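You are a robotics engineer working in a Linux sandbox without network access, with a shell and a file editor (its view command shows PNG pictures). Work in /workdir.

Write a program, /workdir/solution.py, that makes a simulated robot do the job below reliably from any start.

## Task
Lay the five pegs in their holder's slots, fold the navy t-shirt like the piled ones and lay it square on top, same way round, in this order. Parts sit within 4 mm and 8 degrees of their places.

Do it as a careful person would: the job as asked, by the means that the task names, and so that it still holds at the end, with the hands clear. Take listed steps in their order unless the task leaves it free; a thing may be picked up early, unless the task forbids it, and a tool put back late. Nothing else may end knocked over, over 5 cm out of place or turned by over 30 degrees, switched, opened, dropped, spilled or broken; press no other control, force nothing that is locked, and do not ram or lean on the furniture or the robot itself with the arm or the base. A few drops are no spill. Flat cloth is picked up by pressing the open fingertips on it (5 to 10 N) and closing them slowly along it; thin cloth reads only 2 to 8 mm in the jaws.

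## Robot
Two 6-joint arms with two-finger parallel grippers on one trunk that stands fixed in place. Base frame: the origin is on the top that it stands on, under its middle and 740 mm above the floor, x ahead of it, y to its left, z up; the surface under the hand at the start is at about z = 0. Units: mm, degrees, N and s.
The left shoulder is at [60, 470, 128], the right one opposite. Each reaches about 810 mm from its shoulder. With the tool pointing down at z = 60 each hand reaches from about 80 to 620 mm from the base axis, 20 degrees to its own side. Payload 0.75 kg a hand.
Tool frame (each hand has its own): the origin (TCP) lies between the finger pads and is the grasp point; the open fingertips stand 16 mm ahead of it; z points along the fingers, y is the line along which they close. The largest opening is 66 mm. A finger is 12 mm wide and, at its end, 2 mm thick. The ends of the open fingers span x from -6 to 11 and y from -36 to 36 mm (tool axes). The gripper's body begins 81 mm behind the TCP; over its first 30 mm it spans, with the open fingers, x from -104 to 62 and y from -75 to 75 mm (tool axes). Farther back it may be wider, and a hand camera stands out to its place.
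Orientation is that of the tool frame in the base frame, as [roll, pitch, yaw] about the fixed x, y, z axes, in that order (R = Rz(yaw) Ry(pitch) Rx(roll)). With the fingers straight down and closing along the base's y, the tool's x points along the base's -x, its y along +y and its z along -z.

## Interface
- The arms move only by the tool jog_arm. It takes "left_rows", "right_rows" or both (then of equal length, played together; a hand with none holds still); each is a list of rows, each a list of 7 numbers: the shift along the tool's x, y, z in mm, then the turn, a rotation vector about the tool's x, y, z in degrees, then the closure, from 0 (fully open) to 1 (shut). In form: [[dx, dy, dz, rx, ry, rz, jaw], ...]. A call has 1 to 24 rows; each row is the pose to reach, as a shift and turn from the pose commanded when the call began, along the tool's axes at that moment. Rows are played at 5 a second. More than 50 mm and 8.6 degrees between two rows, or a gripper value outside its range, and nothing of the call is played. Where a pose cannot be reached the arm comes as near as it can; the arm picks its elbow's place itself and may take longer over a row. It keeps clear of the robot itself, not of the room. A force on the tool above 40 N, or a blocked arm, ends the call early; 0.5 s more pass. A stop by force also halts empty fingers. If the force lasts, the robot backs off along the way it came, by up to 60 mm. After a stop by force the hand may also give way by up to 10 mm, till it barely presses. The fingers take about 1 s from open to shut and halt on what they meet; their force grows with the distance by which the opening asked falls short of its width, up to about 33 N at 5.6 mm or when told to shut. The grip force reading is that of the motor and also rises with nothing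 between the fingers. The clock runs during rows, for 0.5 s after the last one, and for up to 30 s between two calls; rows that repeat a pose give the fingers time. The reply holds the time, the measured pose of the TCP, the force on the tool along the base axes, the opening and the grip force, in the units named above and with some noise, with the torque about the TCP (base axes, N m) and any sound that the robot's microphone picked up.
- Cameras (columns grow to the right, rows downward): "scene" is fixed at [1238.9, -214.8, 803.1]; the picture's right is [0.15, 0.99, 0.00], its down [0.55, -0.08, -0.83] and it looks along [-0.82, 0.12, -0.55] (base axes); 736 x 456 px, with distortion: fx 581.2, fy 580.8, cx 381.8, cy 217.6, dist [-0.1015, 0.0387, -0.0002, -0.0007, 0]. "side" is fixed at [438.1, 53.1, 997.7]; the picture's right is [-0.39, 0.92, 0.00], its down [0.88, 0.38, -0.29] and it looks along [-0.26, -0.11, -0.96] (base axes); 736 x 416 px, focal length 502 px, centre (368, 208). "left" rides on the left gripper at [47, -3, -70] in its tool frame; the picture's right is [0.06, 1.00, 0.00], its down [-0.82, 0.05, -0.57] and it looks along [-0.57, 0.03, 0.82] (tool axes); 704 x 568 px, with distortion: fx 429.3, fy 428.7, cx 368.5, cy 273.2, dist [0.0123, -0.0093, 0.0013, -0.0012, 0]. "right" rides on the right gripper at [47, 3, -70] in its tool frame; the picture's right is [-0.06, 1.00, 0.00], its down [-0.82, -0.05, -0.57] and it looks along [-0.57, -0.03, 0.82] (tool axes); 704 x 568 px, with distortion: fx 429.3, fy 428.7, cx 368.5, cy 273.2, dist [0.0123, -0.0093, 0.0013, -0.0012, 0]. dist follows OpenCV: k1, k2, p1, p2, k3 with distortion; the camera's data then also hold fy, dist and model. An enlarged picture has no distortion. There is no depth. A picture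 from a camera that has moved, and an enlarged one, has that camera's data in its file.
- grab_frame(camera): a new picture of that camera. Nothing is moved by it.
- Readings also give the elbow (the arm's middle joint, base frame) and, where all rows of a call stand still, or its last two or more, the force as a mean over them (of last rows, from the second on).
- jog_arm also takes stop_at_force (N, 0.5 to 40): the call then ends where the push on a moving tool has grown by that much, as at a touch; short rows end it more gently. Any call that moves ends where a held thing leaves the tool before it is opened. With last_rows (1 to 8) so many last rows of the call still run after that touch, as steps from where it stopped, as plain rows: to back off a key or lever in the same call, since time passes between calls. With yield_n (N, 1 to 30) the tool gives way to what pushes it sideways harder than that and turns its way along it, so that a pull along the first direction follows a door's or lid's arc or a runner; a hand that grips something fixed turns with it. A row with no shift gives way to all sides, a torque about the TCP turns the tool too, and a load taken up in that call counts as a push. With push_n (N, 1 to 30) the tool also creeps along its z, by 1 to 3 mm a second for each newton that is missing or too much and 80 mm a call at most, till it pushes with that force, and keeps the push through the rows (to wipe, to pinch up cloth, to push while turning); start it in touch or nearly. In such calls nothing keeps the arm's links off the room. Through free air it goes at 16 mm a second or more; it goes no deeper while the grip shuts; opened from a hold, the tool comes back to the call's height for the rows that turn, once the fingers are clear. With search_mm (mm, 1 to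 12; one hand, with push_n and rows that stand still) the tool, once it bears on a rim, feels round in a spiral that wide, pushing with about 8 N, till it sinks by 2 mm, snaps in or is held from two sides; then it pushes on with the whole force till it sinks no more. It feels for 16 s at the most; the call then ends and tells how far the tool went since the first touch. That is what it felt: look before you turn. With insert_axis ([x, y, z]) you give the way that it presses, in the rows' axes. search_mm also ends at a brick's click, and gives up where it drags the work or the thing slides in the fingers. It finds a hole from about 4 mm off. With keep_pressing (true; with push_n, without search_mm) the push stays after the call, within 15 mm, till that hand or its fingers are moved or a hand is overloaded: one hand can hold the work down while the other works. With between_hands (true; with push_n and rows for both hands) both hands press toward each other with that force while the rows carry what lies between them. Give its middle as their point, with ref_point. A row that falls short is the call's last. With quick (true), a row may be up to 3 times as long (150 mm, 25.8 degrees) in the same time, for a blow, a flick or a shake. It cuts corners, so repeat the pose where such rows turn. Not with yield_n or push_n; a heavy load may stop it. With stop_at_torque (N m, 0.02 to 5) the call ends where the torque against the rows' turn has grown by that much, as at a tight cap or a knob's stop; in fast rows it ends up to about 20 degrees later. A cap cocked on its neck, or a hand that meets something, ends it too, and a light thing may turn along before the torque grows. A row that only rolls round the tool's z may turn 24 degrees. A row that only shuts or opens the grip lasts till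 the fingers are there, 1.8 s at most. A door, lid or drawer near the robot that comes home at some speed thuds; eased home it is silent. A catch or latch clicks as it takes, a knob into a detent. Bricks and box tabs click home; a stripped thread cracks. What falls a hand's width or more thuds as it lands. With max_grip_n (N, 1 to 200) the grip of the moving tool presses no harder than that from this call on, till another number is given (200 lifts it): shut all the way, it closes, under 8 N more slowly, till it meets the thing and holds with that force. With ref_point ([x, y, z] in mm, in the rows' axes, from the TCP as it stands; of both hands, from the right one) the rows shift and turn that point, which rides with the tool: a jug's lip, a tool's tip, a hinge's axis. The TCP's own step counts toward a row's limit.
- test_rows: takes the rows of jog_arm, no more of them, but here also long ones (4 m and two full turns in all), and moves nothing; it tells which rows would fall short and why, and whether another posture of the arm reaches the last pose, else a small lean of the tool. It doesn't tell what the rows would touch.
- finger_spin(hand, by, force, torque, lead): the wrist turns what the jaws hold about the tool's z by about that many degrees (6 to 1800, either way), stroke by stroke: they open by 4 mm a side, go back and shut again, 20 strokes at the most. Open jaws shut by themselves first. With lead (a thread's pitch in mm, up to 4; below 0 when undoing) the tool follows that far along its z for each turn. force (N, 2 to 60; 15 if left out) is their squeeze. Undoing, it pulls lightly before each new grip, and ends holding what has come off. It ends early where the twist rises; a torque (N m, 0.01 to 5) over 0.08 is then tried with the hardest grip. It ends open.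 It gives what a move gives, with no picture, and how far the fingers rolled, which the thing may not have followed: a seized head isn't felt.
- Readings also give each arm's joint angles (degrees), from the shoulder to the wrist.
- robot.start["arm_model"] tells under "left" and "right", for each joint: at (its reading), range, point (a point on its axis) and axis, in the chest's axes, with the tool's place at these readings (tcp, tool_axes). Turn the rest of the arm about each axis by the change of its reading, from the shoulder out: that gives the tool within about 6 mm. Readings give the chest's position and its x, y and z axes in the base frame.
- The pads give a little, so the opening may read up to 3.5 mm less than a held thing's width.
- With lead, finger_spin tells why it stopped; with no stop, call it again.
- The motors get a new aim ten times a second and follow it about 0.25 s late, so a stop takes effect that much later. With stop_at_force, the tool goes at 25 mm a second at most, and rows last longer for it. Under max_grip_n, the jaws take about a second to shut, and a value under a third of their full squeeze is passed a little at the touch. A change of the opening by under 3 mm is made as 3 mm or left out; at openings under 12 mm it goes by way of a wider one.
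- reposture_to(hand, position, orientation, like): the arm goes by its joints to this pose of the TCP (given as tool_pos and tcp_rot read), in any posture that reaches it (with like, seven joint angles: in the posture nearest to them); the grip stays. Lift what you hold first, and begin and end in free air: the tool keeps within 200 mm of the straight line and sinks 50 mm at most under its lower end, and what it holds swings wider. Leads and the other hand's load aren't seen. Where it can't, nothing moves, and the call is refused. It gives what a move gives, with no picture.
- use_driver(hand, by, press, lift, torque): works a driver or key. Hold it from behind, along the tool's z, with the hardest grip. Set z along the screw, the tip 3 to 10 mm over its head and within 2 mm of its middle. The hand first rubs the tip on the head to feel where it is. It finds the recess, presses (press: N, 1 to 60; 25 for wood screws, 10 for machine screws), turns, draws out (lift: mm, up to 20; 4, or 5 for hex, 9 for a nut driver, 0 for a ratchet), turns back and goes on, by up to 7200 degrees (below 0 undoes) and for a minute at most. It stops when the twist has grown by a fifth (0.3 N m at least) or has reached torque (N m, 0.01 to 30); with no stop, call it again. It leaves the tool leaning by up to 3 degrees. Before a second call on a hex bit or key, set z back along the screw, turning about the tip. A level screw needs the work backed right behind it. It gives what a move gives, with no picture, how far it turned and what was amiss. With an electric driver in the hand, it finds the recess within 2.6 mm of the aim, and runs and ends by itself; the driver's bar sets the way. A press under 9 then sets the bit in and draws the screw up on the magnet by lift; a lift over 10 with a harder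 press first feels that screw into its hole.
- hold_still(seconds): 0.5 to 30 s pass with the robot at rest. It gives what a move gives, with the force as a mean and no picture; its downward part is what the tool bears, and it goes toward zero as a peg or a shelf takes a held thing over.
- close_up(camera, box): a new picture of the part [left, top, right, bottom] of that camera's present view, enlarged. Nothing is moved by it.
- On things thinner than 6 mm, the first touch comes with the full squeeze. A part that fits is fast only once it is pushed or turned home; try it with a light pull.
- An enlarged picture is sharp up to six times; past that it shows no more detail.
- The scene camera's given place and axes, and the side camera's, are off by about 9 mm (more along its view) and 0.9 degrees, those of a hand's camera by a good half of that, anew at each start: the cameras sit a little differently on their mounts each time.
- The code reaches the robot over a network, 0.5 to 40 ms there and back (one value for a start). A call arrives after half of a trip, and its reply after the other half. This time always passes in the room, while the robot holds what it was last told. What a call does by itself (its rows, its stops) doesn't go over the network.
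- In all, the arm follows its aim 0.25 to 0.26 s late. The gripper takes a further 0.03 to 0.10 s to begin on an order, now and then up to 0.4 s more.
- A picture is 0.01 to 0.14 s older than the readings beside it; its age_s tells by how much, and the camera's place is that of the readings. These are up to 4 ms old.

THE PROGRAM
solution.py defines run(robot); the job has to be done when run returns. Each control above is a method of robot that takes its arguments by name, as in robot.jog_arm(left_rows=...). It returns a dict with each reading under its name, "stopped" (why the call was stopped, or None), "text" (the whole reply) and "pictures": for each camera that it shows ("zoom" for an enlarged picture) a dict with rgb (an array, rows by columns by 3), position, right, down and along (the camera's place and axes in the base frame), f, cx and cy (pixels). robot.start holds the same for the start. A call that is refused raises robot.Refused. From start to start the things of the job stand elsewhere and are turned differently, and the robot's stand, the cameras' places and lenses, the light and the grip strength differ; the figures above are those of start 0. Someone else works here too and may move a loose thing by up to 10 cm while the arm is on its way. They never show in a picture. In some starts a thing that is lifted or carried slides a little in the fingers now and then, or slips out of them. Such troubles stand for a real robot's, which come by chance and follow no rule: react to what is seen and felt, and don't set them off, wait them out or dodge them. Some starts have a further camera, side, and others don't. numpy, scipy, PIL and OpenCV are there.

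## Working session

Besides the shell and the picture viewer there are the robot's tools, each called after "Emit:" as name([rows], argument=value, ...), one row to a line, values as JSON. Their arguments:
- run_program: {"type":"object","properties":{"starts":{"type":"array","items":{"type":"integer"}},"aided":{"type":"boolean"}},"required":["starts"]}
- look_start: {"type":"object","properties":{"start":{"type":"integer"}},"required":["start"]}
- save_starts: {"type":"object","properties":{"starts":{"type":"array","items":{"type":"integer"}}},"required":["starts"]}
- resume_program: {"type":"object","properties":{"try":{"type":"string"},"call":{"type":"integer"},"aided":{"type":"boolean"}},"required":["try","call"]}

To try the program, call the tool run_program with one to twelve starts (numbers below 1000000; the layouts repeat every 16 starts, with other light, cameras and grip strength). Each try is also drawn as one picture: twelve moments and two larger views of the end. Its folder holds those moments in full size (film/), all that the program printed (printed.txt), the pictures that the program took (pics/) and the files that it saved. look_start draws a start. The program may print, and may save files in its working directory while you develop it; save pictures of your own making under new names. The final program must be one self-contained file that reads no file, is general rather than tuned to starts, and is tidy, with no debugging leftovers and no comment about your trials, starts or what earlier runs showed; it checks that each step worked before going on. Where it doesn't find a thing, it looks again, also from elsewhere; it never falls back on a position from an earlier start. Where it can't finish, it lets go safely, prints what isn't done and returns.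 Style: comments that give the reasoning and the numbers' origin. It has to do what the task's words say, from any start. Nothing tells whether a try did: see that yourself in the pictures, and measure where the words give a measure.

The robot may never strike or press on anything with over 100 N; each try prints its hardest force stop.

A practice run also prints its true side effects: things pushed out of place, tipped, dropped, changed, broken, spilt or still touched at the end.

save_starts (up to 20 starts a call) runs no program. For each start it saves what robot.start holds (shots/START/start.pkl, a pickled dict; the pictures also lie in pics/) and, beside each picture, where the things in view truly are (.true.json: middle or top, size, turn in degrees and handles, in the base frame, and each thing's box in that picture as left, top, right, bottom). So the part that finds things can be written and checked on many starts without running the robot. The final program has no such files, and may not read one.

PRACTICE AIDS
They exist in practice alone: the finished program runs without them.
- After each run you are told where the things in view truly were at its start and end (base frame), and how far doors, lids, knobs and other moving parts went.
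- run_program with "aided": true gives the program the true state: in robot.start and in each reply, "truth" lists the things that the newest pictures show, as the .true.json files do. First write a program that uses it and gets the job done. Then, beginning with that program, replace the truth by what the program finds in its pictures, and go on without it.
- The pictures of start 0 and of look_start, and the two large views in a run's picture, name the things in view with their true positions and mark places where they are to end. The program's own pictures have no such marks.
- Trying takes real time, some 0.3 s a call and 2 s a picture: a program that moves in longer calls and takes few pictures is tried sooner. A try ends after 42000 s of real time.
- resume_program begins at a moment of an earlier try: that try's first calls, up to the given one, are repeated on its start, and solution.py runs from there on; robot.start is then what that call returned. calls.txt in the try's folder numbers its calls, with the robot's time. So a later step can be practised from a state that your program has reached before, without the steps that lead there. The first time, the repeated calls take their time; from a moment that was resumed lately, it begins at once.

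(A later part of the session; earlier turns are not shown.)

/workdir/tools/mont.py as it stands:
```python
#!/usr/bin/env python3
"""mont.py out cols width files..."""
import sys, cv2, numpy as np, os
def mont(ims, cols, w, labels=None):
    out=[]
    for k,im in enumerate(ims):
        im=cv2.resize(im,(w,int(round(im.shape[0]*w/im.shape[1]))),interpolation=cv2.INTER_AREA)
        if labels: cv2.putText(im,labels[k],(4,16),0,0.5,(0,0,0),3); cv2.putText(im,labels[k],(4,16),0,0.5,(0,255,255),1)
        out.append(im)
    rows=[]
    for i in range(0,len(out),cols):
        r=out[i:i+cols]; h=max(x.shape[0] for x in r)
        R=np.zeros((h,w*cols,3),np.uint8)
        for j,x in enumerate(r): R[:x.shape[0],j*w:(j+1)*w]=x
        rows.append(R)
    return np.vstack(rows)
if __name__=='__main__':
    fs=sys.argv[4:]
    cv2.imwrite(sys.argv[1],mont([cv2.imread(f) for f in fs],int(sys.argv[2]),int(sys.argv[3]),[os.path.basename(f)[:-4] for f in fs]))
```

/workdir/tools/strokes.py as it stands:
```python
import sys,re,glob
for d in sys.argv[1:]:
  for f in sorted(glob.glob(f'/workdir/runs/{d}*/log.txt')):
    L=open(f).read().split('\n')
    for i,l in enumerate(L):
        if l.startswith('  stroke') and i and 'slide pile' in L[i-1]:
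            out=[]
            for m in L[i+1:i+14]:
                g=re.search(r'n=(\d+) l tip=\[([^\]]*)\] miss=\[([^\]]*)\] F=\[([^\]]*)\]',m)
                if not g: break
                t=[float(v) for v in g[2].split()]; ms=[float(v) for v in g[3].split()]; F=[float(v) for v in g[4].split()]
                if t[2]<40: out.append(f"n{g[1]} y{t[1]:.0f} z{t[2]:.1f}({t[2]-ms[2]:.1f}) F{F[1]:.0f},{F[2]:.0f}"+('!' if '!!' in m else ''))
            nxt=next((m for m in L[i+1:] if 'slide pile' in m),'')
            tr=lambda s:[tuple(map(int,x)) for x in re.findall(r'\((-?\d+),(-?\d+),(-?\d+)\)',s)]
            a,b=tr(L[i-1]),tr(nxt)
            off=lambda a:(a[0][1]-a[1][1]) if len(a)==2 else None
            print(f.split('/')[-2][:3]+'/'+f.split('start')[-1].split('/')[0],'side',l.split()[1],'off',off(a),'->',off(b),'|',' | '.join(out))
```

```bash
cd /workdir && cat src/70_slide.py src/60_cloth_sight.py
```

```text
# ------------------------------------------------------------------- sliding

def number(place):
    """A place or a way on the table as x + iy; a product then turns it."""
    return place[..., 0] + 1j * place[..., 1]


def pair(value):
    return np.stack([np.real(value), np.imag(value)], -1)


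class Slider:
    """A firm thing that one hand slides elsewhere for a while, and then back to its place.

    The open fingertips push low on one of its sides. It then moves square to that side,
    and follows them along an arc. Its pose is planned as the complex numbers middle and along.
    """

    NAME = HALF = OPENING = None
    GAP = 32.0  # the fingers come down this far from the side
    # A stroke is one of these ways in the thing's own axes, bends (per mm) and lengths.
    WAYS, BENDS, LENGTHS = np.ix_([1, 1j, -1, -1j], np.radians(np.linspace(-0.3, 0.3, 11)),
                                  np.arange(0, 420, 14.0))
    # The feet of the pole and of the arms, as middle and radius.
    FEET = (((0, 0), 45), (SHOULDERS["left"][:2], 110), (SHOULDERS["right"][:2], 110))

    def __init__(self, cell, arm, table):
        self.cell, self.hands, self.arm, self.table = cell, cell.hands, arm, table
        self.pose = self.home = None
        feet = np.min([np.linalg.norm(Chart.PLACES - middle, axis=-1) - radius
                       for middle, radius in self.FEET], axis=0)
        self.room = np.minimum(feet, Chart.depth(table)) - 10  # what each cell has to spare

    def locate(self):
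        raise NotImplementedError

    def postures(self):
        """How the fingers may push, best first: their lean and the height of their tips."""
        raise NotImplementedError

    def corners(self, middle, along):
        """Far left, near left, near right and far right, on the last axis."""
        own = number(self.HALF * [(1, 1), (-1, 1), (-1, -1), (1, -1)])
        return np.expand_dims(middle, -1) + np.multiply.outer(along, own)

    @staticmethod
    def numbers(pose):
        return number(pose[:, 3]), number(pose[:, 0])

    def corners_at(self, pose):
        return self.corners(*self.numbers(pose))

    def slide(self, shortfall, cloth=None):
        """Push until shortfall(corners), a distance from what is wanted, is under 12 mm.

        cloth is a mask to keep off; it is given on the way out, and not on the way back.
        Returns the shortfall that is left.
        """
        for strokes_left in range(9, -1, -1):
            self.locate()
            left = shortfall(self.corners_at(self.pose))
            log("  slide", self.NAME, self.pose[:2, 3], round(yaw_of(self.pose), 1), round(left), truth_of(self))  #dev
            stroke = strokes_left and left > 12 and self.best_stroke(shortfall, cloth)
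            if not stroke:
                return left
            if self.home is None:
                self.home = self.pose
            self.push(*stroke)

    def slide_home(self):
        """True if it is well within the 50 mm and 30 degrees that the task allows."""
        if self.home is None:
            return True
        home = self.corners_at(self.home)
        self.slide(lambda corners: np.abs(corners - home).mean(-1) - 4)
        off = inverse(self.home) @ self.pose
        return norm(off[:2, 3]) < 38 and abs(yaw_of(off)) < 22

    def strokes(self, middle, along):
        """Where all strokes take it from some poses, with the fingertips' place and way."""
        turns = self.BENDS * self.LENGTHS
        start = np.multiply.outer(along, self.WAYS)
        middle = (np.expand_dims(middle, (-1, -2, -3))
                  + start * self.LENGTHS * np.sinc(turns / 2 / np.pi) * np.exp(0.5j * turns))
        way = start * np.exp(1j * turns)
        # The table's friction resists a turn at the mean radius, 0.55 of that of the corners.
        offset = self.BENDS * (0.55 * norm(self.HALF)) ** 2
        tip = middle - way * (np.abs(pair(self.WAYS)) @ self.HALF + 1j * offset)
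        return middle, way / self.WAYS, tip, way

    def hand_fits(self, tip, way):
        """The hand reaches there, and its camera keeps off the arm's foot and the pole."""
        shoulder, camera = number(self.arm.shoulder), tip - 65 * way
        return ((abs(camera - shoulder) < 570) & (np.minimum(abs(tip), abs(camera)) > 75)
                & (np.minimum(abs(tip - shoulder), abs(camera - shoulder)) > 195))

    def best_stroke(self, shortfall, cloth):
        """The first of the two strokes that do most good, as (way, bend, length) indices."""
        off_cloth = np.full(self.room.shape, 1e3) if cloth is None else -Chart.depth(cloth) - 35

        def spare(middle, along):
            corners = self.corners(middle, along)
            outline = np.linspace(corners, np.roll(corners, 1, -1), 4, endpoint=False)
            return Chart.values(np.minimum(self.room, off_cloth), pair(outline)).min((0, -1))

        def costs(middle, along, tip, way):
            start = tip - self.GAP * way
            free = (spare(middle, along) >= least) & self.hand_fits(tip, way)
            can_start = self.hand_fits(start, way) & (Chart.values(off_cloth, pair(start)) > 0)
            free &= can_start[..., :1]
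            free = np.logical_and.accumulate(free, -1)
            if cloth is not None:  # on the way out, only what can be undone from the other side
                free &= self.hand_fits(2 * middle - start, -way)
            effort = 8 + self.LENGTHS * (0.05 + 8 * np.abs(self.BENDS))
            return np.where(self.LENGTHS == 0, 0, np.where(free, effort, np.inf))

        # Where the thing stands or has stood in a margin, it may go on doing so.
        least = min(0, *(spare(*self.numbers(pose)) - 2
                         for pose in (self.pose, self.home if cloth is None else self.pose)))
        first = self.strokes(*self.numbers(self.pose))
        total = costs(*first)
        moved = np.isfinite(total) & (self.LENGTHS > 0)
        second = self.strokes(first[0][moved], first[1][moved])
        rest = costs(*second) + np.maximum(shortfall(self.corners(*second[:2])), 0)
        total[moved] += rest.min((1, 2, 3), initial=np.inf)
        total[..., 0] = shortfall(self.corners_at(self.pose))
        best = np.unravel_index(total.argmin(), total.shape)
        return best if best[2] else None

    def pushing(self, tip, way, roll):
        """The step for the fingertips at a place, leaning the way they push if they can."""
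        postures = self.postures()
        for lean, height in (*postures, (0, min(postures)[1])):
            pose = at_height(pair(tip), height), heading(pair(way)) + roll, lean * pair(way)
            if self.arm.reaches(tool_pose(*pose)):
                break
        return step(*pose, self.OPENING)

    def push(self, side, bend, length):
        middle, along, tips, ways = (values[side, bend, :length + 1]
                                     for values in self.strokes(*self.numbers(self.pose)))
        log("  stroke", side, pair(middle[-1]), round(heading(pair(along[-1]))))  #dev
        # The wrist cannot roll a full half turn, so toward its shoulder the hand pushes backward.
        arm = self.arm
        roll = 180 * (np.abs(np.angle(ways / (tips - number(arm.shoulder)), deg=True)).max() > 150)
        start = self.pushing(tips[0] - self.GAP * ways[0], ways[0], roll)
        self.hands.go(arm, self.cell.rise_step(arm, 150), raised(start, 140), raised(start, 45),
                      stride=46)
        self.hands.go(arm, start, stop_at_force=20)
        back = 0
        if norm(arm.tip - start["tip"]) < 15:  # or else it has come down on something
            # Too low the fingertips dig into the table, and too high they climb a rounded side.
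            # So their height is set with care, and felt again every 70 mm.
            self.hands.settle(arm, 1.3, tries=3, axes=np.eye(3)[2:])
            for part in np.array_split(np.arange(length + 1), length // 5 + 1):
                steps = (self.pushing(tips[index], ways[index], roll) for index in part)
                if not self.hands.go(arm, *steps, stride=18) or arm.miss()[2] > 4.5:
                    break
            end = part[-1]
            self.pose, back = flat(pair(middle[end]), heading(pair(along[end]))), 25 * ways[end]
        clear = at_height(arm.aim["tip"][:2] - pair(back), arm.aim["tip"][2] + 10)
        self.hands.go(arm, step(clear), step(at_height(clear, 150)))


class Holder(Slider):
    NAME, HALF, OPENING = "holder", HOLDER_SIZE / 2, 54.0

    def __init__(self, cell, table, pose):
        super().__init__(cell, cell.right, table)
        self.pose = pose

    def postures(self):
        return (12, 8.5), (25, 8.5)

    def locate(self):
        for distance in (200, 300, 380):
            pose_step = vantage(self.arm, self.pose[:2, 3], distance)
            view = self.cell.view_from(self.arm, pose_step or self.cell.rest_step(self.arm))
            found = find_holder(view, self.pose)
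            if found:
                turn = wrap(yaw_of(found[0]) - yaw_of(self.pose), 180)
                self.pose = flat(found[0][:2, 3], yaw_of(self.pose) + turn)
                return
        raise Setback("the holder is not to be seen")


class Pile(Slider):
    """Pushed by its lowest shirt, below the middle of that shirt's 21 mm."""

    NAME, HALF, OPENING = "pile", np.array([122, 107.0]), FULL_OPENING
    TOP = 41.0
    SIDE_LOOKS = ((350, 500), (350, 700), (350, 280))

    def __init__(self, cell, table):
        super().__init__(cell, cell.left, table)
        self.cover = None  # the outline that it has with the navy shirt on it

    def postures(self):
        """Leaning by 15 degrees the fingers' edges are upright; by 30 they miss the navy shirt."""
        return ((15, 5.5), (25, 6.5)) if self.cover is None else ((30, 8.5), (22, 7), (15, 5.5))

    def look(self, places, covered):
        """From over these places: the mask of the pile's top, and the places on its edge."""
        views = []
        for place in places:
            # Seen along its length it fits between the fingers.
            turn = 0 if self.pose is None else wrap(yaw_of(self.pose) - self.arm.bearing(place), 90)
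            pose_step = vantage(self.arm, place, 330, turn) or self.cell.rest_step(self.arm)
            views.append(self.cell.view_from(self.arm, pose_step))
        # Its rounded edges show 9 mm below its top; the navy shirt adds 30 mm.
        chart = Chart(views, self.TOP - 9 + 30 * covered)
        top = main_part((chart.grey | chart.navy & covered) & self.table)
        return top, chart.edge(top, chart.wood | chart.navy & (not covered)), chart

    def locate(self):
        """Look from where it was, or from elsewhere, until it is in the middle of a view."""
        covered = self.cover is not None
        for place in ([] if self.pose is None else [self.pose[:2, 3]]) + list(self.SIDE_LOOKS):
            for _ in range(3):
                top, edge, _ = self.look([place], covered)
                if top.sum() * Chart.CELL ** 2 < 6000:  # an eighth of it
                    break
                middle = Chart.PLACES[top].mean(0)
                if len(edge) > 80 and norm(middle - place) < 70:
                    pose, misses = fit_outline(edge, self.cover if covered else PILE_OUTLINE,
                                               [flat(middle, yaw) for yaw in (-30, 0, 30)])
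                    log("  pile", pose[:2, 3], round(yaw_of(pose), 1), np.percentile(misses, [50, 80, 95]))  #dev
                    if np.median(misses) < 12:
                        self.pose = pose
                        return
                place = middle
        raise Setback("the pile is not to be seen")

    def learn_cover(self):
        """Learn its outline with the navy shirt on it. Returns that shirt's edge, in own axes."""
        _, edge, chart = self.look(placed(self.pose, [(-50, 0), (50, 0)]), True)
        navy_edge = chart.edge(chart.shirt, chart.known)
        if min(len(edge), len(navy_edge)) < 80:
            raise Setback("the shirt is not to be seen on the pile")
        self.cover = cv2.convexHull(within(self.pose, edge).astype(np.float32))[:, 0]
        return within(self.pose, navy_edge)
# ------------------------------------------------------------- finding cloth

def mirrored(half):
    """The polygon that is symmetric about its x axis and has this half."""
    return np.array(half + [(x, -y) for x, y in reversed(half)], float)


# Both as measured in the hand camera. The flat shirt's origin is midway between the corners
# of its neck, with the hem toward -x; the pile's is its middle, with the collar toward -x.
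SHIRT_OUTLINE = mirrored([(-11, 20), (0, 56), (-24, 100), (-52, 165), (-113, 263), (-194, 215),
                          (-194, 176), (-483, 175)])
PILE_OUTLINE = mirrored([(112, 94), (0, 102), (-88, 103), (-113, 92)])


def off_outline(places, corners):
    """How far each place lies from the nearest side of a polygon."""
    sides = np.roll(corners, -1, axis=0) - corners
    offsets = places[:, None] - corners
    along = np.clip((offsets * sides).sum(-1) / (sides ** 2).sum(-1), 0, 1)
    return np.linalg.norm(offsets - along[..., None] * sides, axis=-1).min(1)


def fit_outline(edge, corners, guesses):
    """The level pose that lays a polygon on the edge points, and how far off each of them is."""
    def misses(place):
        return off_outline(within(flat(place, place[2]), edge), corners)
    fits = [least_squares(misses, [*guess[:2, 3], yaw_of(guess)], loss="soft_l1", f_scale=3,
                          x_scale=(1, 1, 0.4), max_nfev=40) for guess in guesses]
    best = min(fits, key=lambda fit: fit.cost)
    return flat(best.x, best.x[2]), best.fun


def bulge(edge, way):
    """How far an outline sticks out beyond the straight line of its side toward a heading."""
    out, along = within(flat((0, 0), way), edge).T
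    corners = (along < along.min() + 20) | (along > along.max() - 20)
    side = (out > out.max() - 40) & ~corners
    if side.sum() < 10:
        return np.inf
    return (out - np.polyval(np.polyfit(along[side], out[side], 1), along))[side].max()


def utmost(places, way):
    """The middle of the tip that lies farthest along a heading."""
    along = places @ toward(way)
    nearby = np.linalg.norm(places - places[along.argmax()], axis=1) < 25
    return places[nearby & (along > along.max() - 4)].mean(0)


def neckline(view, collar):
    """By what share the darker half of a shirt's front neckline is darker than its sides.

    The front is cut out some 55 mm deep and 108 wide; the back has no such line.
    """
    shade = blurred(np.log(view.smooth[..., 2]), 0.6 * view.pixels_per_mm(collar[:3, 3]))
    across, darkest = np.linspace(-0.85, 0.85, 34), 0.0
    for depth, x, y in itertools.product(range(48, 67, 3), range(-10, 11, 2), range(-10, 11, 2)):
        arc = np.column_stack([x - depth * (1 - across ** 2) ** 0.75, y + 54 * across])
        normals = np.gradient(arc, axis=0)[:, ::-1] * (1, -1)
        normals /= np.linalg.norm(normals, axis=1, keepdims=True)
        lines = at_height(arc + np.multiply.outer((-4, 0, 4), normals), 0)
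        inside, line, outside = view.sample(shade, carry(collar, lines))
        valley = np.minimum(inside, outside) - line
        darkest = max(darkest, np.median(valley.reshape(2, -1), axis=1).max())
    return darkest


def solid(mask, radius=2):
    """The mask without specks and thin streaks."""
    return cv2.morphologyEx(mask.astype(np.uint8), cv2.MORPH_OPEN, disc(radius)) > 0


def main_part(mask, weights=1.0):
    """The connected part of a mask that weighs most."""
    _, labels = cv2.connectedComponents(solid(mask).astype(np.uint8))
    totals = np.bincount(labels.ravel(), (weights * (labels > 0)).ravel())
    return (labels == totals.argmax()) & (labels > 0)


class Chart:
    """The level z of a plane (the table's unless given), each cell from its best view.

    The best view is the one that looks at the cell most squarely and from nearest.
    """

    CELL = 2.0
    PLACES = np.stack(np.meshgrid(np.arange(30, 680, CELL), np.arange(-640, 820, CELL),
                                  indexing="ij"), -1)

    def __init__(self, views, z=4.0, plane=np.eye(4)):
        points = carry(plane, at_height(self.PLACES, z))
        best, layers = np.zeros(points.shape[:2]), np.zeros(points.shape[:2] + (4,))
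        for view in views:
            rays = points - view.pose[:3, 3]
            merit = ((rays @ plane[:3, 2]) ** 2 / np.linalg.norm(rays, axis=-1) ** 3
                     * (view.sample(view.clear, points) > 0.99))
            shown = np.dstack([view.navy, view.grey, view.wood, np.log(view.smooth[..., 2])])
            layers[merit > best] = view.sample(shown, points)[merit > best]
            best = np.maximum(best, merit)
        self.known = best > 0
        self.navy, self.grey, self.wood = np.moveaxis(layers[..., :3] > 0.5, -1, 0)
        self.shade = layers[..., 3]
        # Deep folds are too dark for any colour, and would cut the shirt in parts. A part
        # that hangs in the air is charted large and far off, and so counts for little.
        self.shirt = main_part(self.navy | ~self.known & ~solid(~self.navy, 5), best)
        log_chart(self, views, points)  #dev

    @classmethod
    def values(cls, layer, places):
        """A layer's values at some places."""
        cells = (np.asarray(places, float) - cls.PLACES[0, 0]) / cls.CELL
        return map_coordinates(np.asarray(layer, float), np.moveaxis(cells, -1, 0), order=1,
                               mode="nearest")

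    @classmethod
    def depth(cls, mask):
        """How far each cell lies inside a mask; below zero outside it."""
        inside, outside = (cv2.distanceTransform(part.astype(np.uint8), cv2.DIST_L2, 5)
                           for part in (mask, ~mask))
        return cls.CELL * np.clip(inside - outside, -1e3, 1e3)

    def edge(self, mask, ground):
        """Places along the mask's outer edge where ground is seen beside it."""
        contours, _ = cv2.findContours(mask.astype(np.uint8), cv2.RETR_EXTERNAL,
                                       cv2.CHAIN_APPROX_NONE)
        columns, rows = np.concatenate([np.zeros((0, 1, 2), int), *contours])[::2, 0].T
        seen = grown(ground & ~grown(mask, 1), 4)[rows, columns]
        return self.PLACES[rows[seen], columns[seen]]

    def table(self):
        """The mask of the table top, from its front and right edges; the others are far off."""
        wood = solid(self.wood, 5)
        if wood.sum() < 1000:
            raise Setback("the table is not to be seen")
        x, y = np.moveaxis(self.PLACES, -1, 0)
        # Wooden furniture beside the table, and what stands on it, spoil some of the lines.
        front = np.median((x * wood).max(0)[wood.any(0)])
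        right = np.percentile((y * wood).min(1)[wood.any(1)], 65)
        # Beyond the right arm's foot, what looks like this table may be the next one.
        return (x < front) & (y > max(right, SHOULDERS["right"][1] - 55))

    def cloth(self):
        """The places that the shirt covers."""
        if self.shirt.sum() < 100:
            raise Setback("the shirt is not to be seen")
        return self.PLACES[self.shirt]

    def grip_near(self, corner, yaw, opening):
        """The place and yaw nearest to a corner that have both fingertips on the cloth."""
        depth = self.depth(self.shirt | ~self.known)
        places = self.cloth()
        best = (np.inf, corner, yaw)
        for turn in range(-20, 21, 10):
            fingertips = placed(flat((0, 0), yaw + turn),
                                list(itertools.product((-5, 5), (-opening / 2, opening / 2))))
            firm = self.values(depth, places[:, None] + fingertips).min(1) > 5
            costs = np.where(firm, np.linalg.norm(places - corner, axis=1) + abs(turn) / 10, np.inf)
            if costs.min() < best[0]:
                best = (costs.min(), places[costs.argmin()], yaw + turn)
        return best[1:]
```

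```bash
cd /workdir && ls runs | tail -20 && grep -v "^    " runs/069_start32/log.txt | sed -n '/table/,$p' | cut -c1-200 | head -170
```

```text
065_start17
065_start20
065_start21
065_start22
066_start23
066_start24
066_start25
066_start26
067_start13
067_start5
068_start27
068_start36
068_start37
068_start40
069_start28
069_start31
069_start32
069_start33
069_start35
069_start38
table 560.0 -518.0
  slide holder [ 323.2 -344.2] 4.3 44 
  stroke 3 [ 325.4 -386.1] 2
  slide holder [ 324.9 -391.5] 1.4 -5 
  pile [411.7 509.8] 3.0 [1.3 2.7 4.9]
==== DONE room t 302.6 w 315
friction [3.7 8.3 5.2 2.  1.8 2.3] [-0.5 -4.2  1.5  0.5  0.3  0.7]
SAVED room after call 199
  corner right [369.9 105.1] [369.7 107.3] 
  pinch [('right', 1.8, array([367.9, 144.7,  13.9]), array([1.9, 8.7]), 28)]
  length 570.0 
  corner left [330. -10.] [347.8 -35.2] 
  pinch [('left', 3.5, array([339. , -54.4,   5.7]), array([-1. , -4.4]), 24)]
  chord 436.95978274480694
  span 469.51958828589716 dict_values([37.37136713091476, 21.1090445831881])
HANG 91 [159.7  52. ] 
  loose end 360.6 60.0 
PRINT Shirt: the shirt hangs rolled up
==== DONE bad t 366.5 w 916
friction [3.7 8.3 5.2 2.  1.8 2.3] [-0.5 -4.2  1.5  0.5  0.3  0.7]
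SAVED bad1 after call 232
  slide holder [ 324.7 -391.1] 1.4 -5 
==== DONE room t 373.6 w 921
friction [3.7 8.3 5.2 2.  1.8 2.3] [-0.5 -4.2  1.5  0.5  0.3  0.7]
SAVED room1 after call 235
  corner right [362.5  54.5] [364.4  66.2] 
  pinch [('right', 2.1, array([348. ,  67.3,   8.5]), array([8. , 1.3]), 24)]
  length 570.0 
  corner left [330. -10.] [283.6 -33.6] 
  pinch [('left', 3.8, array([287.2, -66.5,   4.8]), array([ 3.2, -2.5]), 24)]
  chord 423.9303143504826
  span 478.42847237787765 dict_values([16.493782965422685, 33.07774465669967])
HANG 276 [  95.3 -196. ] 
  corner left [210. 165.] [319.9 171.3] 
  corner left [319.9 171.3] [322.7 173.9] 
  pinch [('left', 2.1, array([342. , 159.5,   5.1]), array([ 6. , -0.5]), 24)]
  span 485.0 dict_values([16.493782965422685, 24.174437416098034])
HANG 314 [ 143.5 -117.7] 
  corner left [210. 165.] [359.9 179.4] 
  corner left [359.9 179.4] [362.2 179.8] 
  pinch [('left', 4.5, array([385.8, 173.7,   5.6]), array([ 1.8, -2.3]), 24)]
  span 485.0 dict_values([16.493782965422685, 24.34812172704366])
HANG 180 [147.7 134.9] 
  loose end 340.3809523809524 182.85714285714286 
PRINT Shirt: the shirt hangs rolled up
==== DONE bad t 484.4 w 2133
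friction [3.7 8.3 5.2 2.  1.8 2.3] [-0.5 -4.2  1.5  0.5  0.3  0.7]
SAVED bad2 after call 300
  slide holder [ 324.8 -391.3] 1.4 -5 
==== DONE room t 491.4 w 2138
friction [3.7 8.3 5.2 2.  1.8 2.3] [-0.5 -4.2  1.5  0.5  0.3  0.7]
SAVED room2 after call 303
  corner left [352.7 201.7] [352.6 199.3] 
  pinch [('left', 5.9, array([329.6, 205.5,   5.4]), array([ 1.6, -0.5]), 24)]
  length 570.0 
  corner right [330.  10.] [409.7  61.1] 
  corner right [409.7  61.1] [ 91.4 -16.5] 
  corner right [ 91.4 -16.5] [411.8  45.2] 
  corner right [411.8  45.2] [ 89.6 -16.5] 
  corner right [ 89.6 -16.5] [411.8  45.2] 
  corner right [411.8  45.2] [ 89.6 -16.5] 
PRINT Shirt: a corner of the shirt cannot be picked up
==== DONE bad t 553.7 w 2827
friction [3.7 8.3 5.2 2.  1.8 2.3] [-0.5 -4.2  1.5  0.5  0.3  0.7]
SAVED bad3 after call 342
  slide holder [ 324.9 -391.4] 1.4 -5 
==== DONE room t 560.6 w 2832
friction [3.7 8.3 5.2 2.  1.8 2.3] [-0.5 -4.2  1.5  0.5  0.3  0.7]
SAVED room3 after call 345
  corner right [ 410.8 -134.8] [ 410.8 -134.8] 
  pinch [('right', 3.1, array([ 393.5, -111.1,    6.4]), array([1.5, 4.9]), 24)]
  length 570.0 
  corner left [330. -10.] [341.  -49.2] 
  pinch [('left', 7.3, array([342.2, -73.7,   5.4]), array([ 2.2, -1.7]), 24)]
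  chord 418.0904787944374
  span 474.17282056952797 dict_values([29.309591652265173, 24.517587778206828])
HANG 141 [ 155.2 -113. ] 
  loose end 358.5 -71.0 
PRINT Shirt: the shirt hangs rolled up
==== DONE bad t 618.4 w 3442
friction [3.7 8.3 5.2 2.  1.8 2.3] [-0.5 -4.2  1.5  0.5  0.3  0.7]
SAVED bad4 after call 378
  slide holder [ 324.7 -391.4] 1.4 -5 
==== DONE room t 625.3 w 3447
friction [3.7 8.3 5.2 2.  1.8 2.3] [-0.5 -4.2  1.5  0.5  0.3  0.7]
SAVED room4 after call 381
  corner left [362.3 -54. ] [366.3 -64. ] 
  pinch [('left', 3.5, array([340.7, -80.8,   5.1]), array([ 0.7, -4.8]), 24)]
  length 570.0 
  corner right [330.  10.] [320.4  51.2] 
  pinch [('right', 6.3, array([316.5,  91.3,   6.4]), array([6.5, 3.3]), 24)]
  chord 405.6413811972911
  span 457.0014513127497 dict_values([30.684603317233286, 40.31394537001703])
HANG 211 [147.7 -89.6] 
  loose end 440.1818181818182 93.45454545454545 
  corner right [ 460. -120.] [ 385.6 -118.7] 
  corner right [ 385.6 -118.7] [ 387.6 -118.7] 
  pinch [('right', 3.1, array([ 367.8, -110.1,    5.1]), array([-0.2,  1.9]), 24)]
  span 475.6396060018032 dict_values([30.684603317233286, 21.67579068096349])
HANG 219 [189.5 -53. ] 
  loose end 336.6 -134.0 
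PRINT Shirt: the shirt hangs rolled up
==== DONE bad t 716.2 w 4487
friction [3.7 8.3 5.2 2.  1.8 2.3] [-0.5 -4.2  1.5  0.5  0.3  0.7]
SAVED bad5 after call 432
  slide holder [ 324.8 -391.6] 1.5 -5 
==== DONE room t 723.1 w 4492
friction [3.7 8.3 5.2 2.  1.8 2.3] [-0.5 -4.2  1.5  0.5  0.3  0.7]
SAVED room5 after call 435
  corner right [ 340.6 -132. ] [ 342.6 -132. ] 
  pinch [('right', 3.1, array([ 322.3, -140.8,    8.5]), array([4.3, 1.2]), 24)]
  length 570.0 
  corner left [330. -10.] [364.7 -49.3] 
  pinch [('left', 3.5, array([365.5, -82.2,   4.7]), array([ 1.5, -4.2]), 24)]
  chord 418.8642505965019
  span 473.1086947361804 dict_values([22.064147879102936, 32.82715738471669])
HANG 163 [141.4 -54. ] 
  loose end 370.44444444444446 30.0 
PRINT Shirt: the shirt hangs rolled up
==== DONE bad t 783.3 w 5105
friction [3.7 8.3 5.2 2.  1.8 2.3] [-0.5 -4.2  1.5  0.5  0.3  0.7]
SAVED bad6 after call 468
  slide holder [ 324.8 -391.2] 1.5 43 
  stroke 1 [ 322.8 -349.3] 4
  slide holder [ 323.2 -346.1] 3.5 -2 
  slot 0 0.88 [37.9  1.1  0.1] [-37.9  -4.1  -0.6]
  slot 1 0.88 [-37.7   0.7   1.1] [38.3  0.2  0.8]
  slot 2 0.88 [-37.2  -0.3   0.5] [38.8  0.9 -0.7]
  slot 3 0.87 [38.1  0.6 -2.7] [-37.9   0.6   0.2]
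  slot 4 0.83 [-37.7  -0.2  -0.6] [38.2  1.7 -2.1]
filled [np.True_, np.True_, np.True_, np.True_, np.True_] [ 323.5 -346.1    0. ] 3.7 
PRINT Not done: folding and stacking the shirt
```

```bash
cd /workdir && python3 tools/strokes.py 069 2>&1 | cut -c1-220 | head -120
```

```text
069/28 side 0 off None -> None | n2 y627 z4.2(5.5) F1,2 | n1 y629 z5.6(5.5) F-2,0 | n6 y596 z4.1(5.5) F-2,4
069/28 side 3 off None -> None | n2 y694 z3.9(5.5) F0,1 | n1 y694 z4.3(5.5) F-0,-2 | n6 y610 z3.3(5.5) F3,-2 | n5 y544 z4.4(5.5) F2,-0 | n5 y477 z3.7(5.5) F2,-2 | n5 y410 z3.6(5.5) F1,-1
069/28 side 1 off None -> None | n2 y167 z5.9(8.5) F-1,2 | n1 y167 z6.2(8.5) F1,-2 | n1 y166 z7.6(8.5) F-1,-2 | n6 y251 z7.5(8.5) F-5,-2 | n4 y305 z7.4(8.5) F-4,-2 | n4 y359 z8.5(8.5) F-3,-1 | n4 y414 z7.6(8.5) F-3,-2 | 
069/28 side 2 off None -> None | n2 y512 z8.9(8.5) F-1,0 | n1 y515 z10.9(8.5) F0,-0 | n1 y516 z6.0(8.5) F1,-0 | n1 y515 z4.6(8.5) F1,-1 | n6 y526 z6.7(8.5) F-1,-1
069/31 side 3 off None -> None | n2 y750 z9.6(5.5) F1,2 | n1 y748 z7.7(5.5) F-0,2 | n1 y748 z6.6(5.5) F1,1 | n6 y676 z4.4(5.5) F5,-2 | n5 y614 z3.7(5.5) F3,-0 | n5 y548 z3.8(5.5) F-1,1 | n4 y490 z3.6(5.5) F0,0 | n4 y432 
069/31 side 3 off None -> None | n2 y400 z2.5(5.5) F2,13 | n1 y400 z3.7(5.5) F1,-1 | n1 y399 z6.1(5.5) F0,-2 | n3 y358 z2.6(5.5) F3,2
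069/31 side 1 off None -> None | n2 y96 z5.4(8.5) F-0,1 | n1 y94 z7.3(8.5) F2,-2 | n6 y179 z4.0(8.5) F-6,-2 | n4 y238 z3.8(8.5) F-5,-1 | n4 y296 z4.1(8.5) F-4,-1 | n4 y356 z5.4(8.5) F-4,-2 | n4 y415 z6.8(8.5) F-4,-2
069/31 side 1 off None -> None | n2 y363 z5.4(8.5) F-0,2 | n1 y362 z7.1(8.5) F0,-1 | n1 y362 z7.0(8.5) F-0,-3 | n1 y363 z7.4(8.5) F-1,-2 | n6 y454 z8.5(8.5) F-3,-2 | n5 y534 z7.7(8.5) F-2,-2
069/31 side 1 off None -> None | n2 y488 z5.4(8.5) F0,1 | n1 y488 z7.4(8.5) F-0,-3 | n6 y553 z9.1(8.5) F-1,1
069/31 side 1 off None -> None | n2 y498 z9.3(8.5) F1,2 | n6 y567 z8.1(8.5) F-0,0
069/31 side 1 off None -> None | n2 y511 z10.0(8.5) F-0,2 | n1 y513 z8.9(8.5) F1,1 | n6 y580 z8.2(8.5) F-1,1
069/31 side 3 off None -> None | n2 y774 z10.4(8.5) F1,1 | n1 y770 z7.5(8.5) F4,-2 | n8 y688 z11.3(8.5) F6,3
069/31 side 1 off None -> None | n2 y493 z6.4(8.5) F1,2 | n1 y493 z6.4(8.5) F0,-0 | n1 y493 z8.1(8.5) F0,-3 | n3 y538 z8.0(8.5) F-1,1
069/33 side 3 off None -> None | n2 y740 z6.1(5.5) F0,1 | n6 y653 z4.3(5.5) F3,0 | n5 y583 z4.6(5.5) F2,-0 | n4 y525 z4.3(5.5) F1,-2 | n4 y470 z3.6(5.5) F0,-1 | n4 y414 z4.4(5.5) F0,-1
069/33 side 1 off None -> None | n2 y179 z6.1(8.5) F0,1 | n1 y177 z7.1(8.5) F1,-2 | n1 y177 z7.3(8.5) F-2,-1 | n5 y245 z7.6(8.5) F-4,-2 | n4 y299 z7.9(8.5) F-4,-1
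069/33 side 1 off None -> None | n2 y265 z7.4(8.5) F-1,2 | n6 y343 z7.1(8.5) F-4,-1 | n5 y412 z7.9(8.5) F-0,1
069/33 side 1 off None -> None | n2 y380 z8.2(8.5) F-1,1 | n5 y450 z8.2(8.5) F-2,-1 | n3 y492 z9.6(8.5) F-1,0
069/35 side 3 off None -> None | n2 y685 z9.6(5.5) F-0,1 | n1 y685 z6.7(5.5) F-3,0 | n5 y616 z10.2(5.5) F4,1
069/35 side 3 off None -> None | n2 y642 z5.1(5.5) F0,1 | n6 y562 z11.6(5.5) F6,8
069/35 side 3 off None -> None | n2 y590 z5.0(5.5) F1,1 | n5 y523 z10.7(5.5) F5,4
069/35 side 3 off None -> None | n2 y549 z6.1(5.5) F0,1 | n6 y476 z9.9(5.5) F11,19 | n4 y417 z10.1(5.5) F10,17
069/35 side 3 off None -> None | n2 y445 z3.8(5.5) F-0,2 | n1 y444 z6.1(5.5) F1,-3 | n4 y386 z2.8(5.5) F1,1
069/35 side 3 off None -> None | n2 y410 z5.3(5.5) F1,2 | n3 y367 z2.9(5.5) F2,1
069/35 side 1 off None -> None | n2 y109 z5.3(8.5) F-1,1 | n1 y110 z5.0(8.5) F-6,0 | n1 y112 z4.3(8.5) F-6,-1 | n1 y112 z9.0(8.5) F-2,-1 | n6 y199 z7.8(8.5) F-4,-2 | n5 y270 z7.5(8.5) F-4,-2 | n4 y324 z8.3(8.5) F-4,-1 | 
069/35 side 1 off None -> None | n2 y346 z5.5(8.5) F-1,1 | n1 y346 z8.8(8.5) F0,-2 | n6 y429 z12.5(8.5) F-9,10
069/35 side 2 off None -> None | n2 y536 z7.9(8.5) F1,2 | n4 y555 z9.6(8.5) F-0,-1
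069/38 side 3 off None -> None | n2 y760 z3.9(5.5) F-0,6 | n1 y760 z5.1(5.5) F-2,-1 | n6 y682 z3.3(5.5) F6,2 | n5 y604 z3.0(5.5) F5,2 | n5 y529 z2.8(5.5) F2,-1 | n4 y470 z2.8(5.5) F2,1 | n4 y412 z2.9(5.5) F1,-1
069/38 side 1 off None -> None | n2 y178 z6.3(8.5) F-1,1 | n1 y174 z7.5(8.5) F2,-1 | n4 y230 z6.3(8.5) F-6,-1 | n3 y268 z5.5(8.5) F-4,-2
069/38 side 1 off None -> None | n2 y229 z5.2(8.5) F-0,1 | n1 y230 z4.0(8.5) F-3,-2 | n1 y231 z6.5(8.5) F-0,-3 | n1 y230 z7.8(8.5) F0,-2 | n6 y311 z8.8(8.5) F-2,-2 | n5 y388 z9.8(8.5) F2,0
069/38 side 1 off None -> None | n2 y348 z10.1(8.5) F-1,2 | n1 y350 z7.4(8.5) F-1,-1 | n5 y422 z8.3(8.5) F-3,-2 | n4 y480 z7.9(8.5) F-3,-1 | n3 y522 z9.2(8.5) F-2,-2
```

```bash
cd /workdir && grep -v "^    " runs/069_start31/log.txt | sed -n '/table/,$p' | cut -c1-200 | grep -v "friction\|SAVED" | tail -70; ls runs/069_start31 | grep chart | tail -16
```

```text
CHECK [566.7 -12.5] -1.1 [ 2.   4.4  6.9 12.2] 
FACE left [536.7 161.  239. ] 0.009788513
FACE right [ 545.  -172.9  248.7] 0.006623745
==== DONE spread t 534.5 w 2680
  hem corner [-458.8  174.2]
  pinch [('left', 2.4, array([115.8, 159.5,   5. ]), array([-1.3, -2.1]), 24)]
  hem corner [-458.8 -170. ]
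  pinch [('right', 2.4, array([ 105. , -169.9,    5.4]), array([-6. , -4.4]), 24)]
  cuffs dict_values([array([-127.2,  259.5]), array([-132.6, -262.1])]) dict_values([array([-151.6,  250.2]), array([-147.5, -256. ])]) 
  pinch [('right', 3.0, array([ 411.5, -249.9,    4.5]), array([2.8, 3.2]), 24)]
  pinch [('left', 4.1, array([419. , 220.8,   5. ]), array([ 5.5, -7.3]), 24)]
CHECK [557.6 -15.7] -1.6 [ 3.7  6.7  8.  10.3] 
==== DONE sides t 606.4 w 3246
  pinch [('left', 4.9, array([102. ,  77.3,   6.6]), array([ 5.6, -7.2]), 28), ('right', 4.6, array([ 97.5, -87.6,   6.5]), array([1.9, 2. ]), 28)]
  held dict_values([array([-458. ,   80.1]), array([-457.9,  -84.9])])
CHECK [566.7 -18.1] -2.7 [ 3.7  9.1 10.6 17.9] 
==== DONE half t 629.6 w 3556
  pile [319.5 619.9] 31.3 [1.4 2.8 5.7]
  slide pile [319.5 619.9] 31.3 480 
  stroke 3 [378.  269.5] -12
  pile [392.6 263. ] -7.8 [1.3 2.7 4.3]
  slide pile [392.6 263. ] -7.8 17 
  stroke 3 [390.5 249.2] -9
  pile [391.9 245.5] -6.6 [1.5 2.8 4.5]
  slide pile [391.9 245.5] -6.6 6 
CHECK [566.  -16.9] -2.4 [ 3.8  9.4 10.6 17.6] 
==== DONE fetch t 679.3 w 3602
  pinch [('left', 6.8, array([351.2,  76.6,   9.4]), array([ 4.5, -2. ]), 20), ('right', 7.0, array([348.6, -93.2,   9.2]), array([5.4, 0.3]), 20)]
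  held dict_values([array([-218.4,   84.6]), array([-214. ,  -85.2])]) 233.20702076444977 185.89063559093762
==== DONE stack t 703.7 w 4071
STACK [  3.9 -10.8  11.8  -4. ] [8.  6.8] 11.073052862811423   
  pile [393.3 234.3] -11.7 [ 7.2 34.2 67.6]
  slide pile [393.3 234.3] -11.7 397 
  stroke 1 [368.8 509.3] 22
  pile [363.7 495.4] 9.5 [ 7.4 20.  62.9]
  slide pile [363.7 495.4] 9.5 135 
  stroke 1 [319.1 612.4] 32
  pile [322.5 601.4] 21.6 [ 6.  17.5 64.5]
  slide pile [322.5 601.4] 21.6 27 
  stroke 1 [310.3 626.6] 30
  pile [313.6 615.7] 20.1 [ 6.2 18.  64.7]
  slide pile [313.6 615.7] 20.1 28 
  stroke 1 [302.1 641.2] 28
  pile [305.2 631.2] 17.9 [ 5.6 18.7 65.9]
  slide pile [305.2 631.2] 17.9 36 
  stroke 1 [294.7 657.1] 26
  pile [296.8 647.6] 16.1 [ 5.6 19.4 65.3]
  slide pile [296.8 647.6] 16.1 47 
  stroke 3 [312.8 608.8] 29
  pile [318.  601.1] 27.7 [ 7.2 18.4 62.9]
  slide pile [318.  601.1] 27.7 16 
  stroke 1 [311.1 613.3] 31
  pile [316.7 603.1] 27.7 [ 6.  19.7 63.5]
  slide pile [316.7 603.1] 27.7 14 
  slide holder [ 276.2 -368.9] 96.1 171 
  stroke 0 [ 258.4 -201.8] 96
  slide holder [ 259.1 -196.9] 95.8 -2 
  slot 0 0.78 [-38.9   0.5  -0.6] [37.1  2.   0.9]
  slot 1 0.85 [36.2  0.4 -0.8] [-39.2   6.3   6.5]
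  slot 2 0.87 [-38.8  -0.5   1.2] [37.2 -0.7  0.4]
  slot 3 0.87 [-38.6  -0.5   1.1] [37.3 -3.7 -0.3]
  slot 4 0.89 [36.9 -0.1  0.8] [-38.9  -4.8   0.9]
filled [np.True_, np.False_, np.True_, np.True_, np.True_] [ 259.3 -196.7    0. ] 95.8 
  slot 0 0.82 [-38.9   1.4   0.6] [37.1  3.   2.1]
  slot 1 0.86 [37.   0.8  0. ] [-38.8   5.    3.2]
  slot 2 0.89 [-38.7  -0.6   0.9] [37.3 -0.6  1.1]
  slot 3 0.89 [-38.5  -0.6   0.9] [37.4 -3.5  0.4]
  slot 4 0.9 [36.9 -0.1  0.5] [-39.   -4.7   1.6]
filled [np.True_, np.True_, np.True_, np.True_, np.True_] [ 259.3 -196.7    0. ] 95.8 
PRINT All done.
chart_352_25.jpg
chart_370_26.jpg
chart_380_27.jpg
chart_383_28.jpg
chart_396_29.jpg
chart_404_30.jpg
chart_408_31.jpg
chart_423_32.jpg
chart_427_33.jpg
chart_438_34.jpg
chart_448_35.jpg
chart_455_36.jpg
chart_461_37.jpg
chart_468_38.jpg
chart_475_39.jpg
chart_483_40.jpg
```

```bash
cd /workdir && cat tools/crop.py; R=runs/069_start31; python3 tools/crop.py 3 520 100 640 60 800 $R/chart_404_30.jpg $R/chart_423_32.jpg $R/chart_427_33.jpg $R/chart_438_34.jpg $R/chart_448_35.jpg $R/chart_461_37.jpg $R/chart_468_38.jpg $R/chart_475_39.jpg $R/chart_483_40.jpg; for r in runs/06[89]_*; do echo $r; grep -v "^    " $r/log.txt | sed -n '/^STACK/,$p' | grep "^  pile\|STACK" | cut -c1-100; done
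```

```text
#!/usr/bin/env python3
"""crop.py cols width x0 x1 y0 y1 charts... : crops of chart jpgs (mm)"""
import sys,cv2,os
sys.path.insert(0,'/workdir/tools')
from mont import mont
cols,w,x0,x1,y0,y1=map(int,sys.argv[1:7]); fs=sys.argv[7:]
ims=[cv2.resize(cv2.imread(f)[(x0-30)//2:(x1-30)//2,(y0+640)//2:(y1+640)//2],None,fx=3,fy=3,interpolation=cv2.INTER_CUBIC) for f in fs]
cv2.imwrite('/workdir/v/m.png',mont(ims,cols,w,[f.split('/')[-2][:3]+f.split('/')[-2][9:]+' '+os.path.basename(f)[6:-4] for f in fs]))
runs/068_start27
STACK [-4.9 -0.2  1.1 -2.1] [ 6.  -1.9] 8.4982774113858   
  pile [362.8 277.2] -9.4 [ 2.6  5.7 10.3]
  pile [364.1 429.6] 5.4 [ 3.2  6.6 10.6]
  pile [351.5 482. ] 19.2 [ 3.7  7.1 10.5]
runs/068_start36
STACK [-7.1 -1.4 15.8  0.1] [22.9  1.5] 9.162462144317686   
  pile [314.3 287.6] -2.6 [ 2.9  6.9 10. ]
  pile [266.3 292. ] 1.6 [ 6.5 12.4 16.4]
runs/068_start37
STACK [ 2.6 -1.8  4.8  7.3] [2.2 9.1] 8.427143215808272   
  pile [347.4 292.7] -16.3 [2.8 4.7 6.2]
  pile [362.2 398.1] 0.2 [2.6 4.7 6.7]
  pile [361.3 434.9] 0.8 [2.8 5.4 9.1]
runs/068_start40
STACK [ -9.8  -9.1   7.5 -14.4] [17.3 -5.3] 10.797887149723692   
  pile [349.6 277.6] -8.8 [2.  5.  8.1]
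  pile [395.9 502.9] -13.1 [ 4.1 13.3 66. ]
  pile [333.4 511.4] -8.7 [ 3.7  8.7 11.7]
runs/069_start28
STACK [ 8.7 -7.2 13.7  3.5] [ 4.9 10.6] 9.593254110172225   
  pile [334.7 302.4] -12.2 [3.1 4.6 6.2]
  pile [401.3 570.3] -14.6 [ 4.9 20.2 74.7]
  pile [344.7 587.5] -13.7 [3.1 4.9 6.2]
runs/069_start31
STACK [  3.9 -10.8  11.8  -4. ] [8.  6.8] 11.073052862811423   
  pile [393.3 234.3] -11.7 [ 7.2 34.2 67.6]
  pile [363.7 495.4] 9.5 [ 7.4 20.  62.9]
  pile [322.5 601.4] 21.6 [ 6.  17.5 64.5]
  pile [313.6 615.7] 20.1 [ 6.2 18.  64.7]
  pile [305.2 631.2] 17.9 [ 5.6 18.7 65.9]
  pile [296.8 647.6] 16.1 [ 5.6 19.4 65.3]
  pile [318.  601.1] 27.7 [ 7.2 18.4 62.9]
  pile [316.7 603.1] 27.7 [ 6.  19.7 63.5]
runs/069_start32
runs/069_start33
STACK [ 2.4 -1.3 17.1  2.1] [14.8  3.4] 6.9448274883609855   
  pile [330.7 309.5] -16.5 [2.6 4.6 8.8]
  pile [359.9 400.4] -20.2 [2.5 5.2 9.7]
  pile [393.8 517.5] -8.5 [ 2.9 10.6 54. ]
  pile [402.1 597.5] -7.0 [ 2.3  9.8 48.8]
runs/069_start35
STACK [ 1.8 -6.3  3.3  0.2] [1.4 6.5] 4.263120228381851   
  pile [329.  250.4] 5.2 [ 2.3  4.5 14.9]
  pile [306.3 484.4] 1.6 [ 3.8  8.7 15.1]
  pile [325.6 532.1] -13.8 [ 2.6  5.5 16.9]
  pile [314.9 533.6] -13.2 [ 3.1  6.2 16.8]
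runs/069_start38
STACK [-3.8 -2.1  7.7  4.3] [11.5  6.4] 6.356819243455135   
  pile [348.5 309.7] -19.7 [2.2 5.1 6.7]
  pile [375.2 369.8] -17.7 [  6.7  45.7 102.4]
  pile [381.4 488.7] 1.2 [2.4 5.3 7.9]
  pile [370.3 625. ] 5.4 [2.4 3.9 6. ]
```

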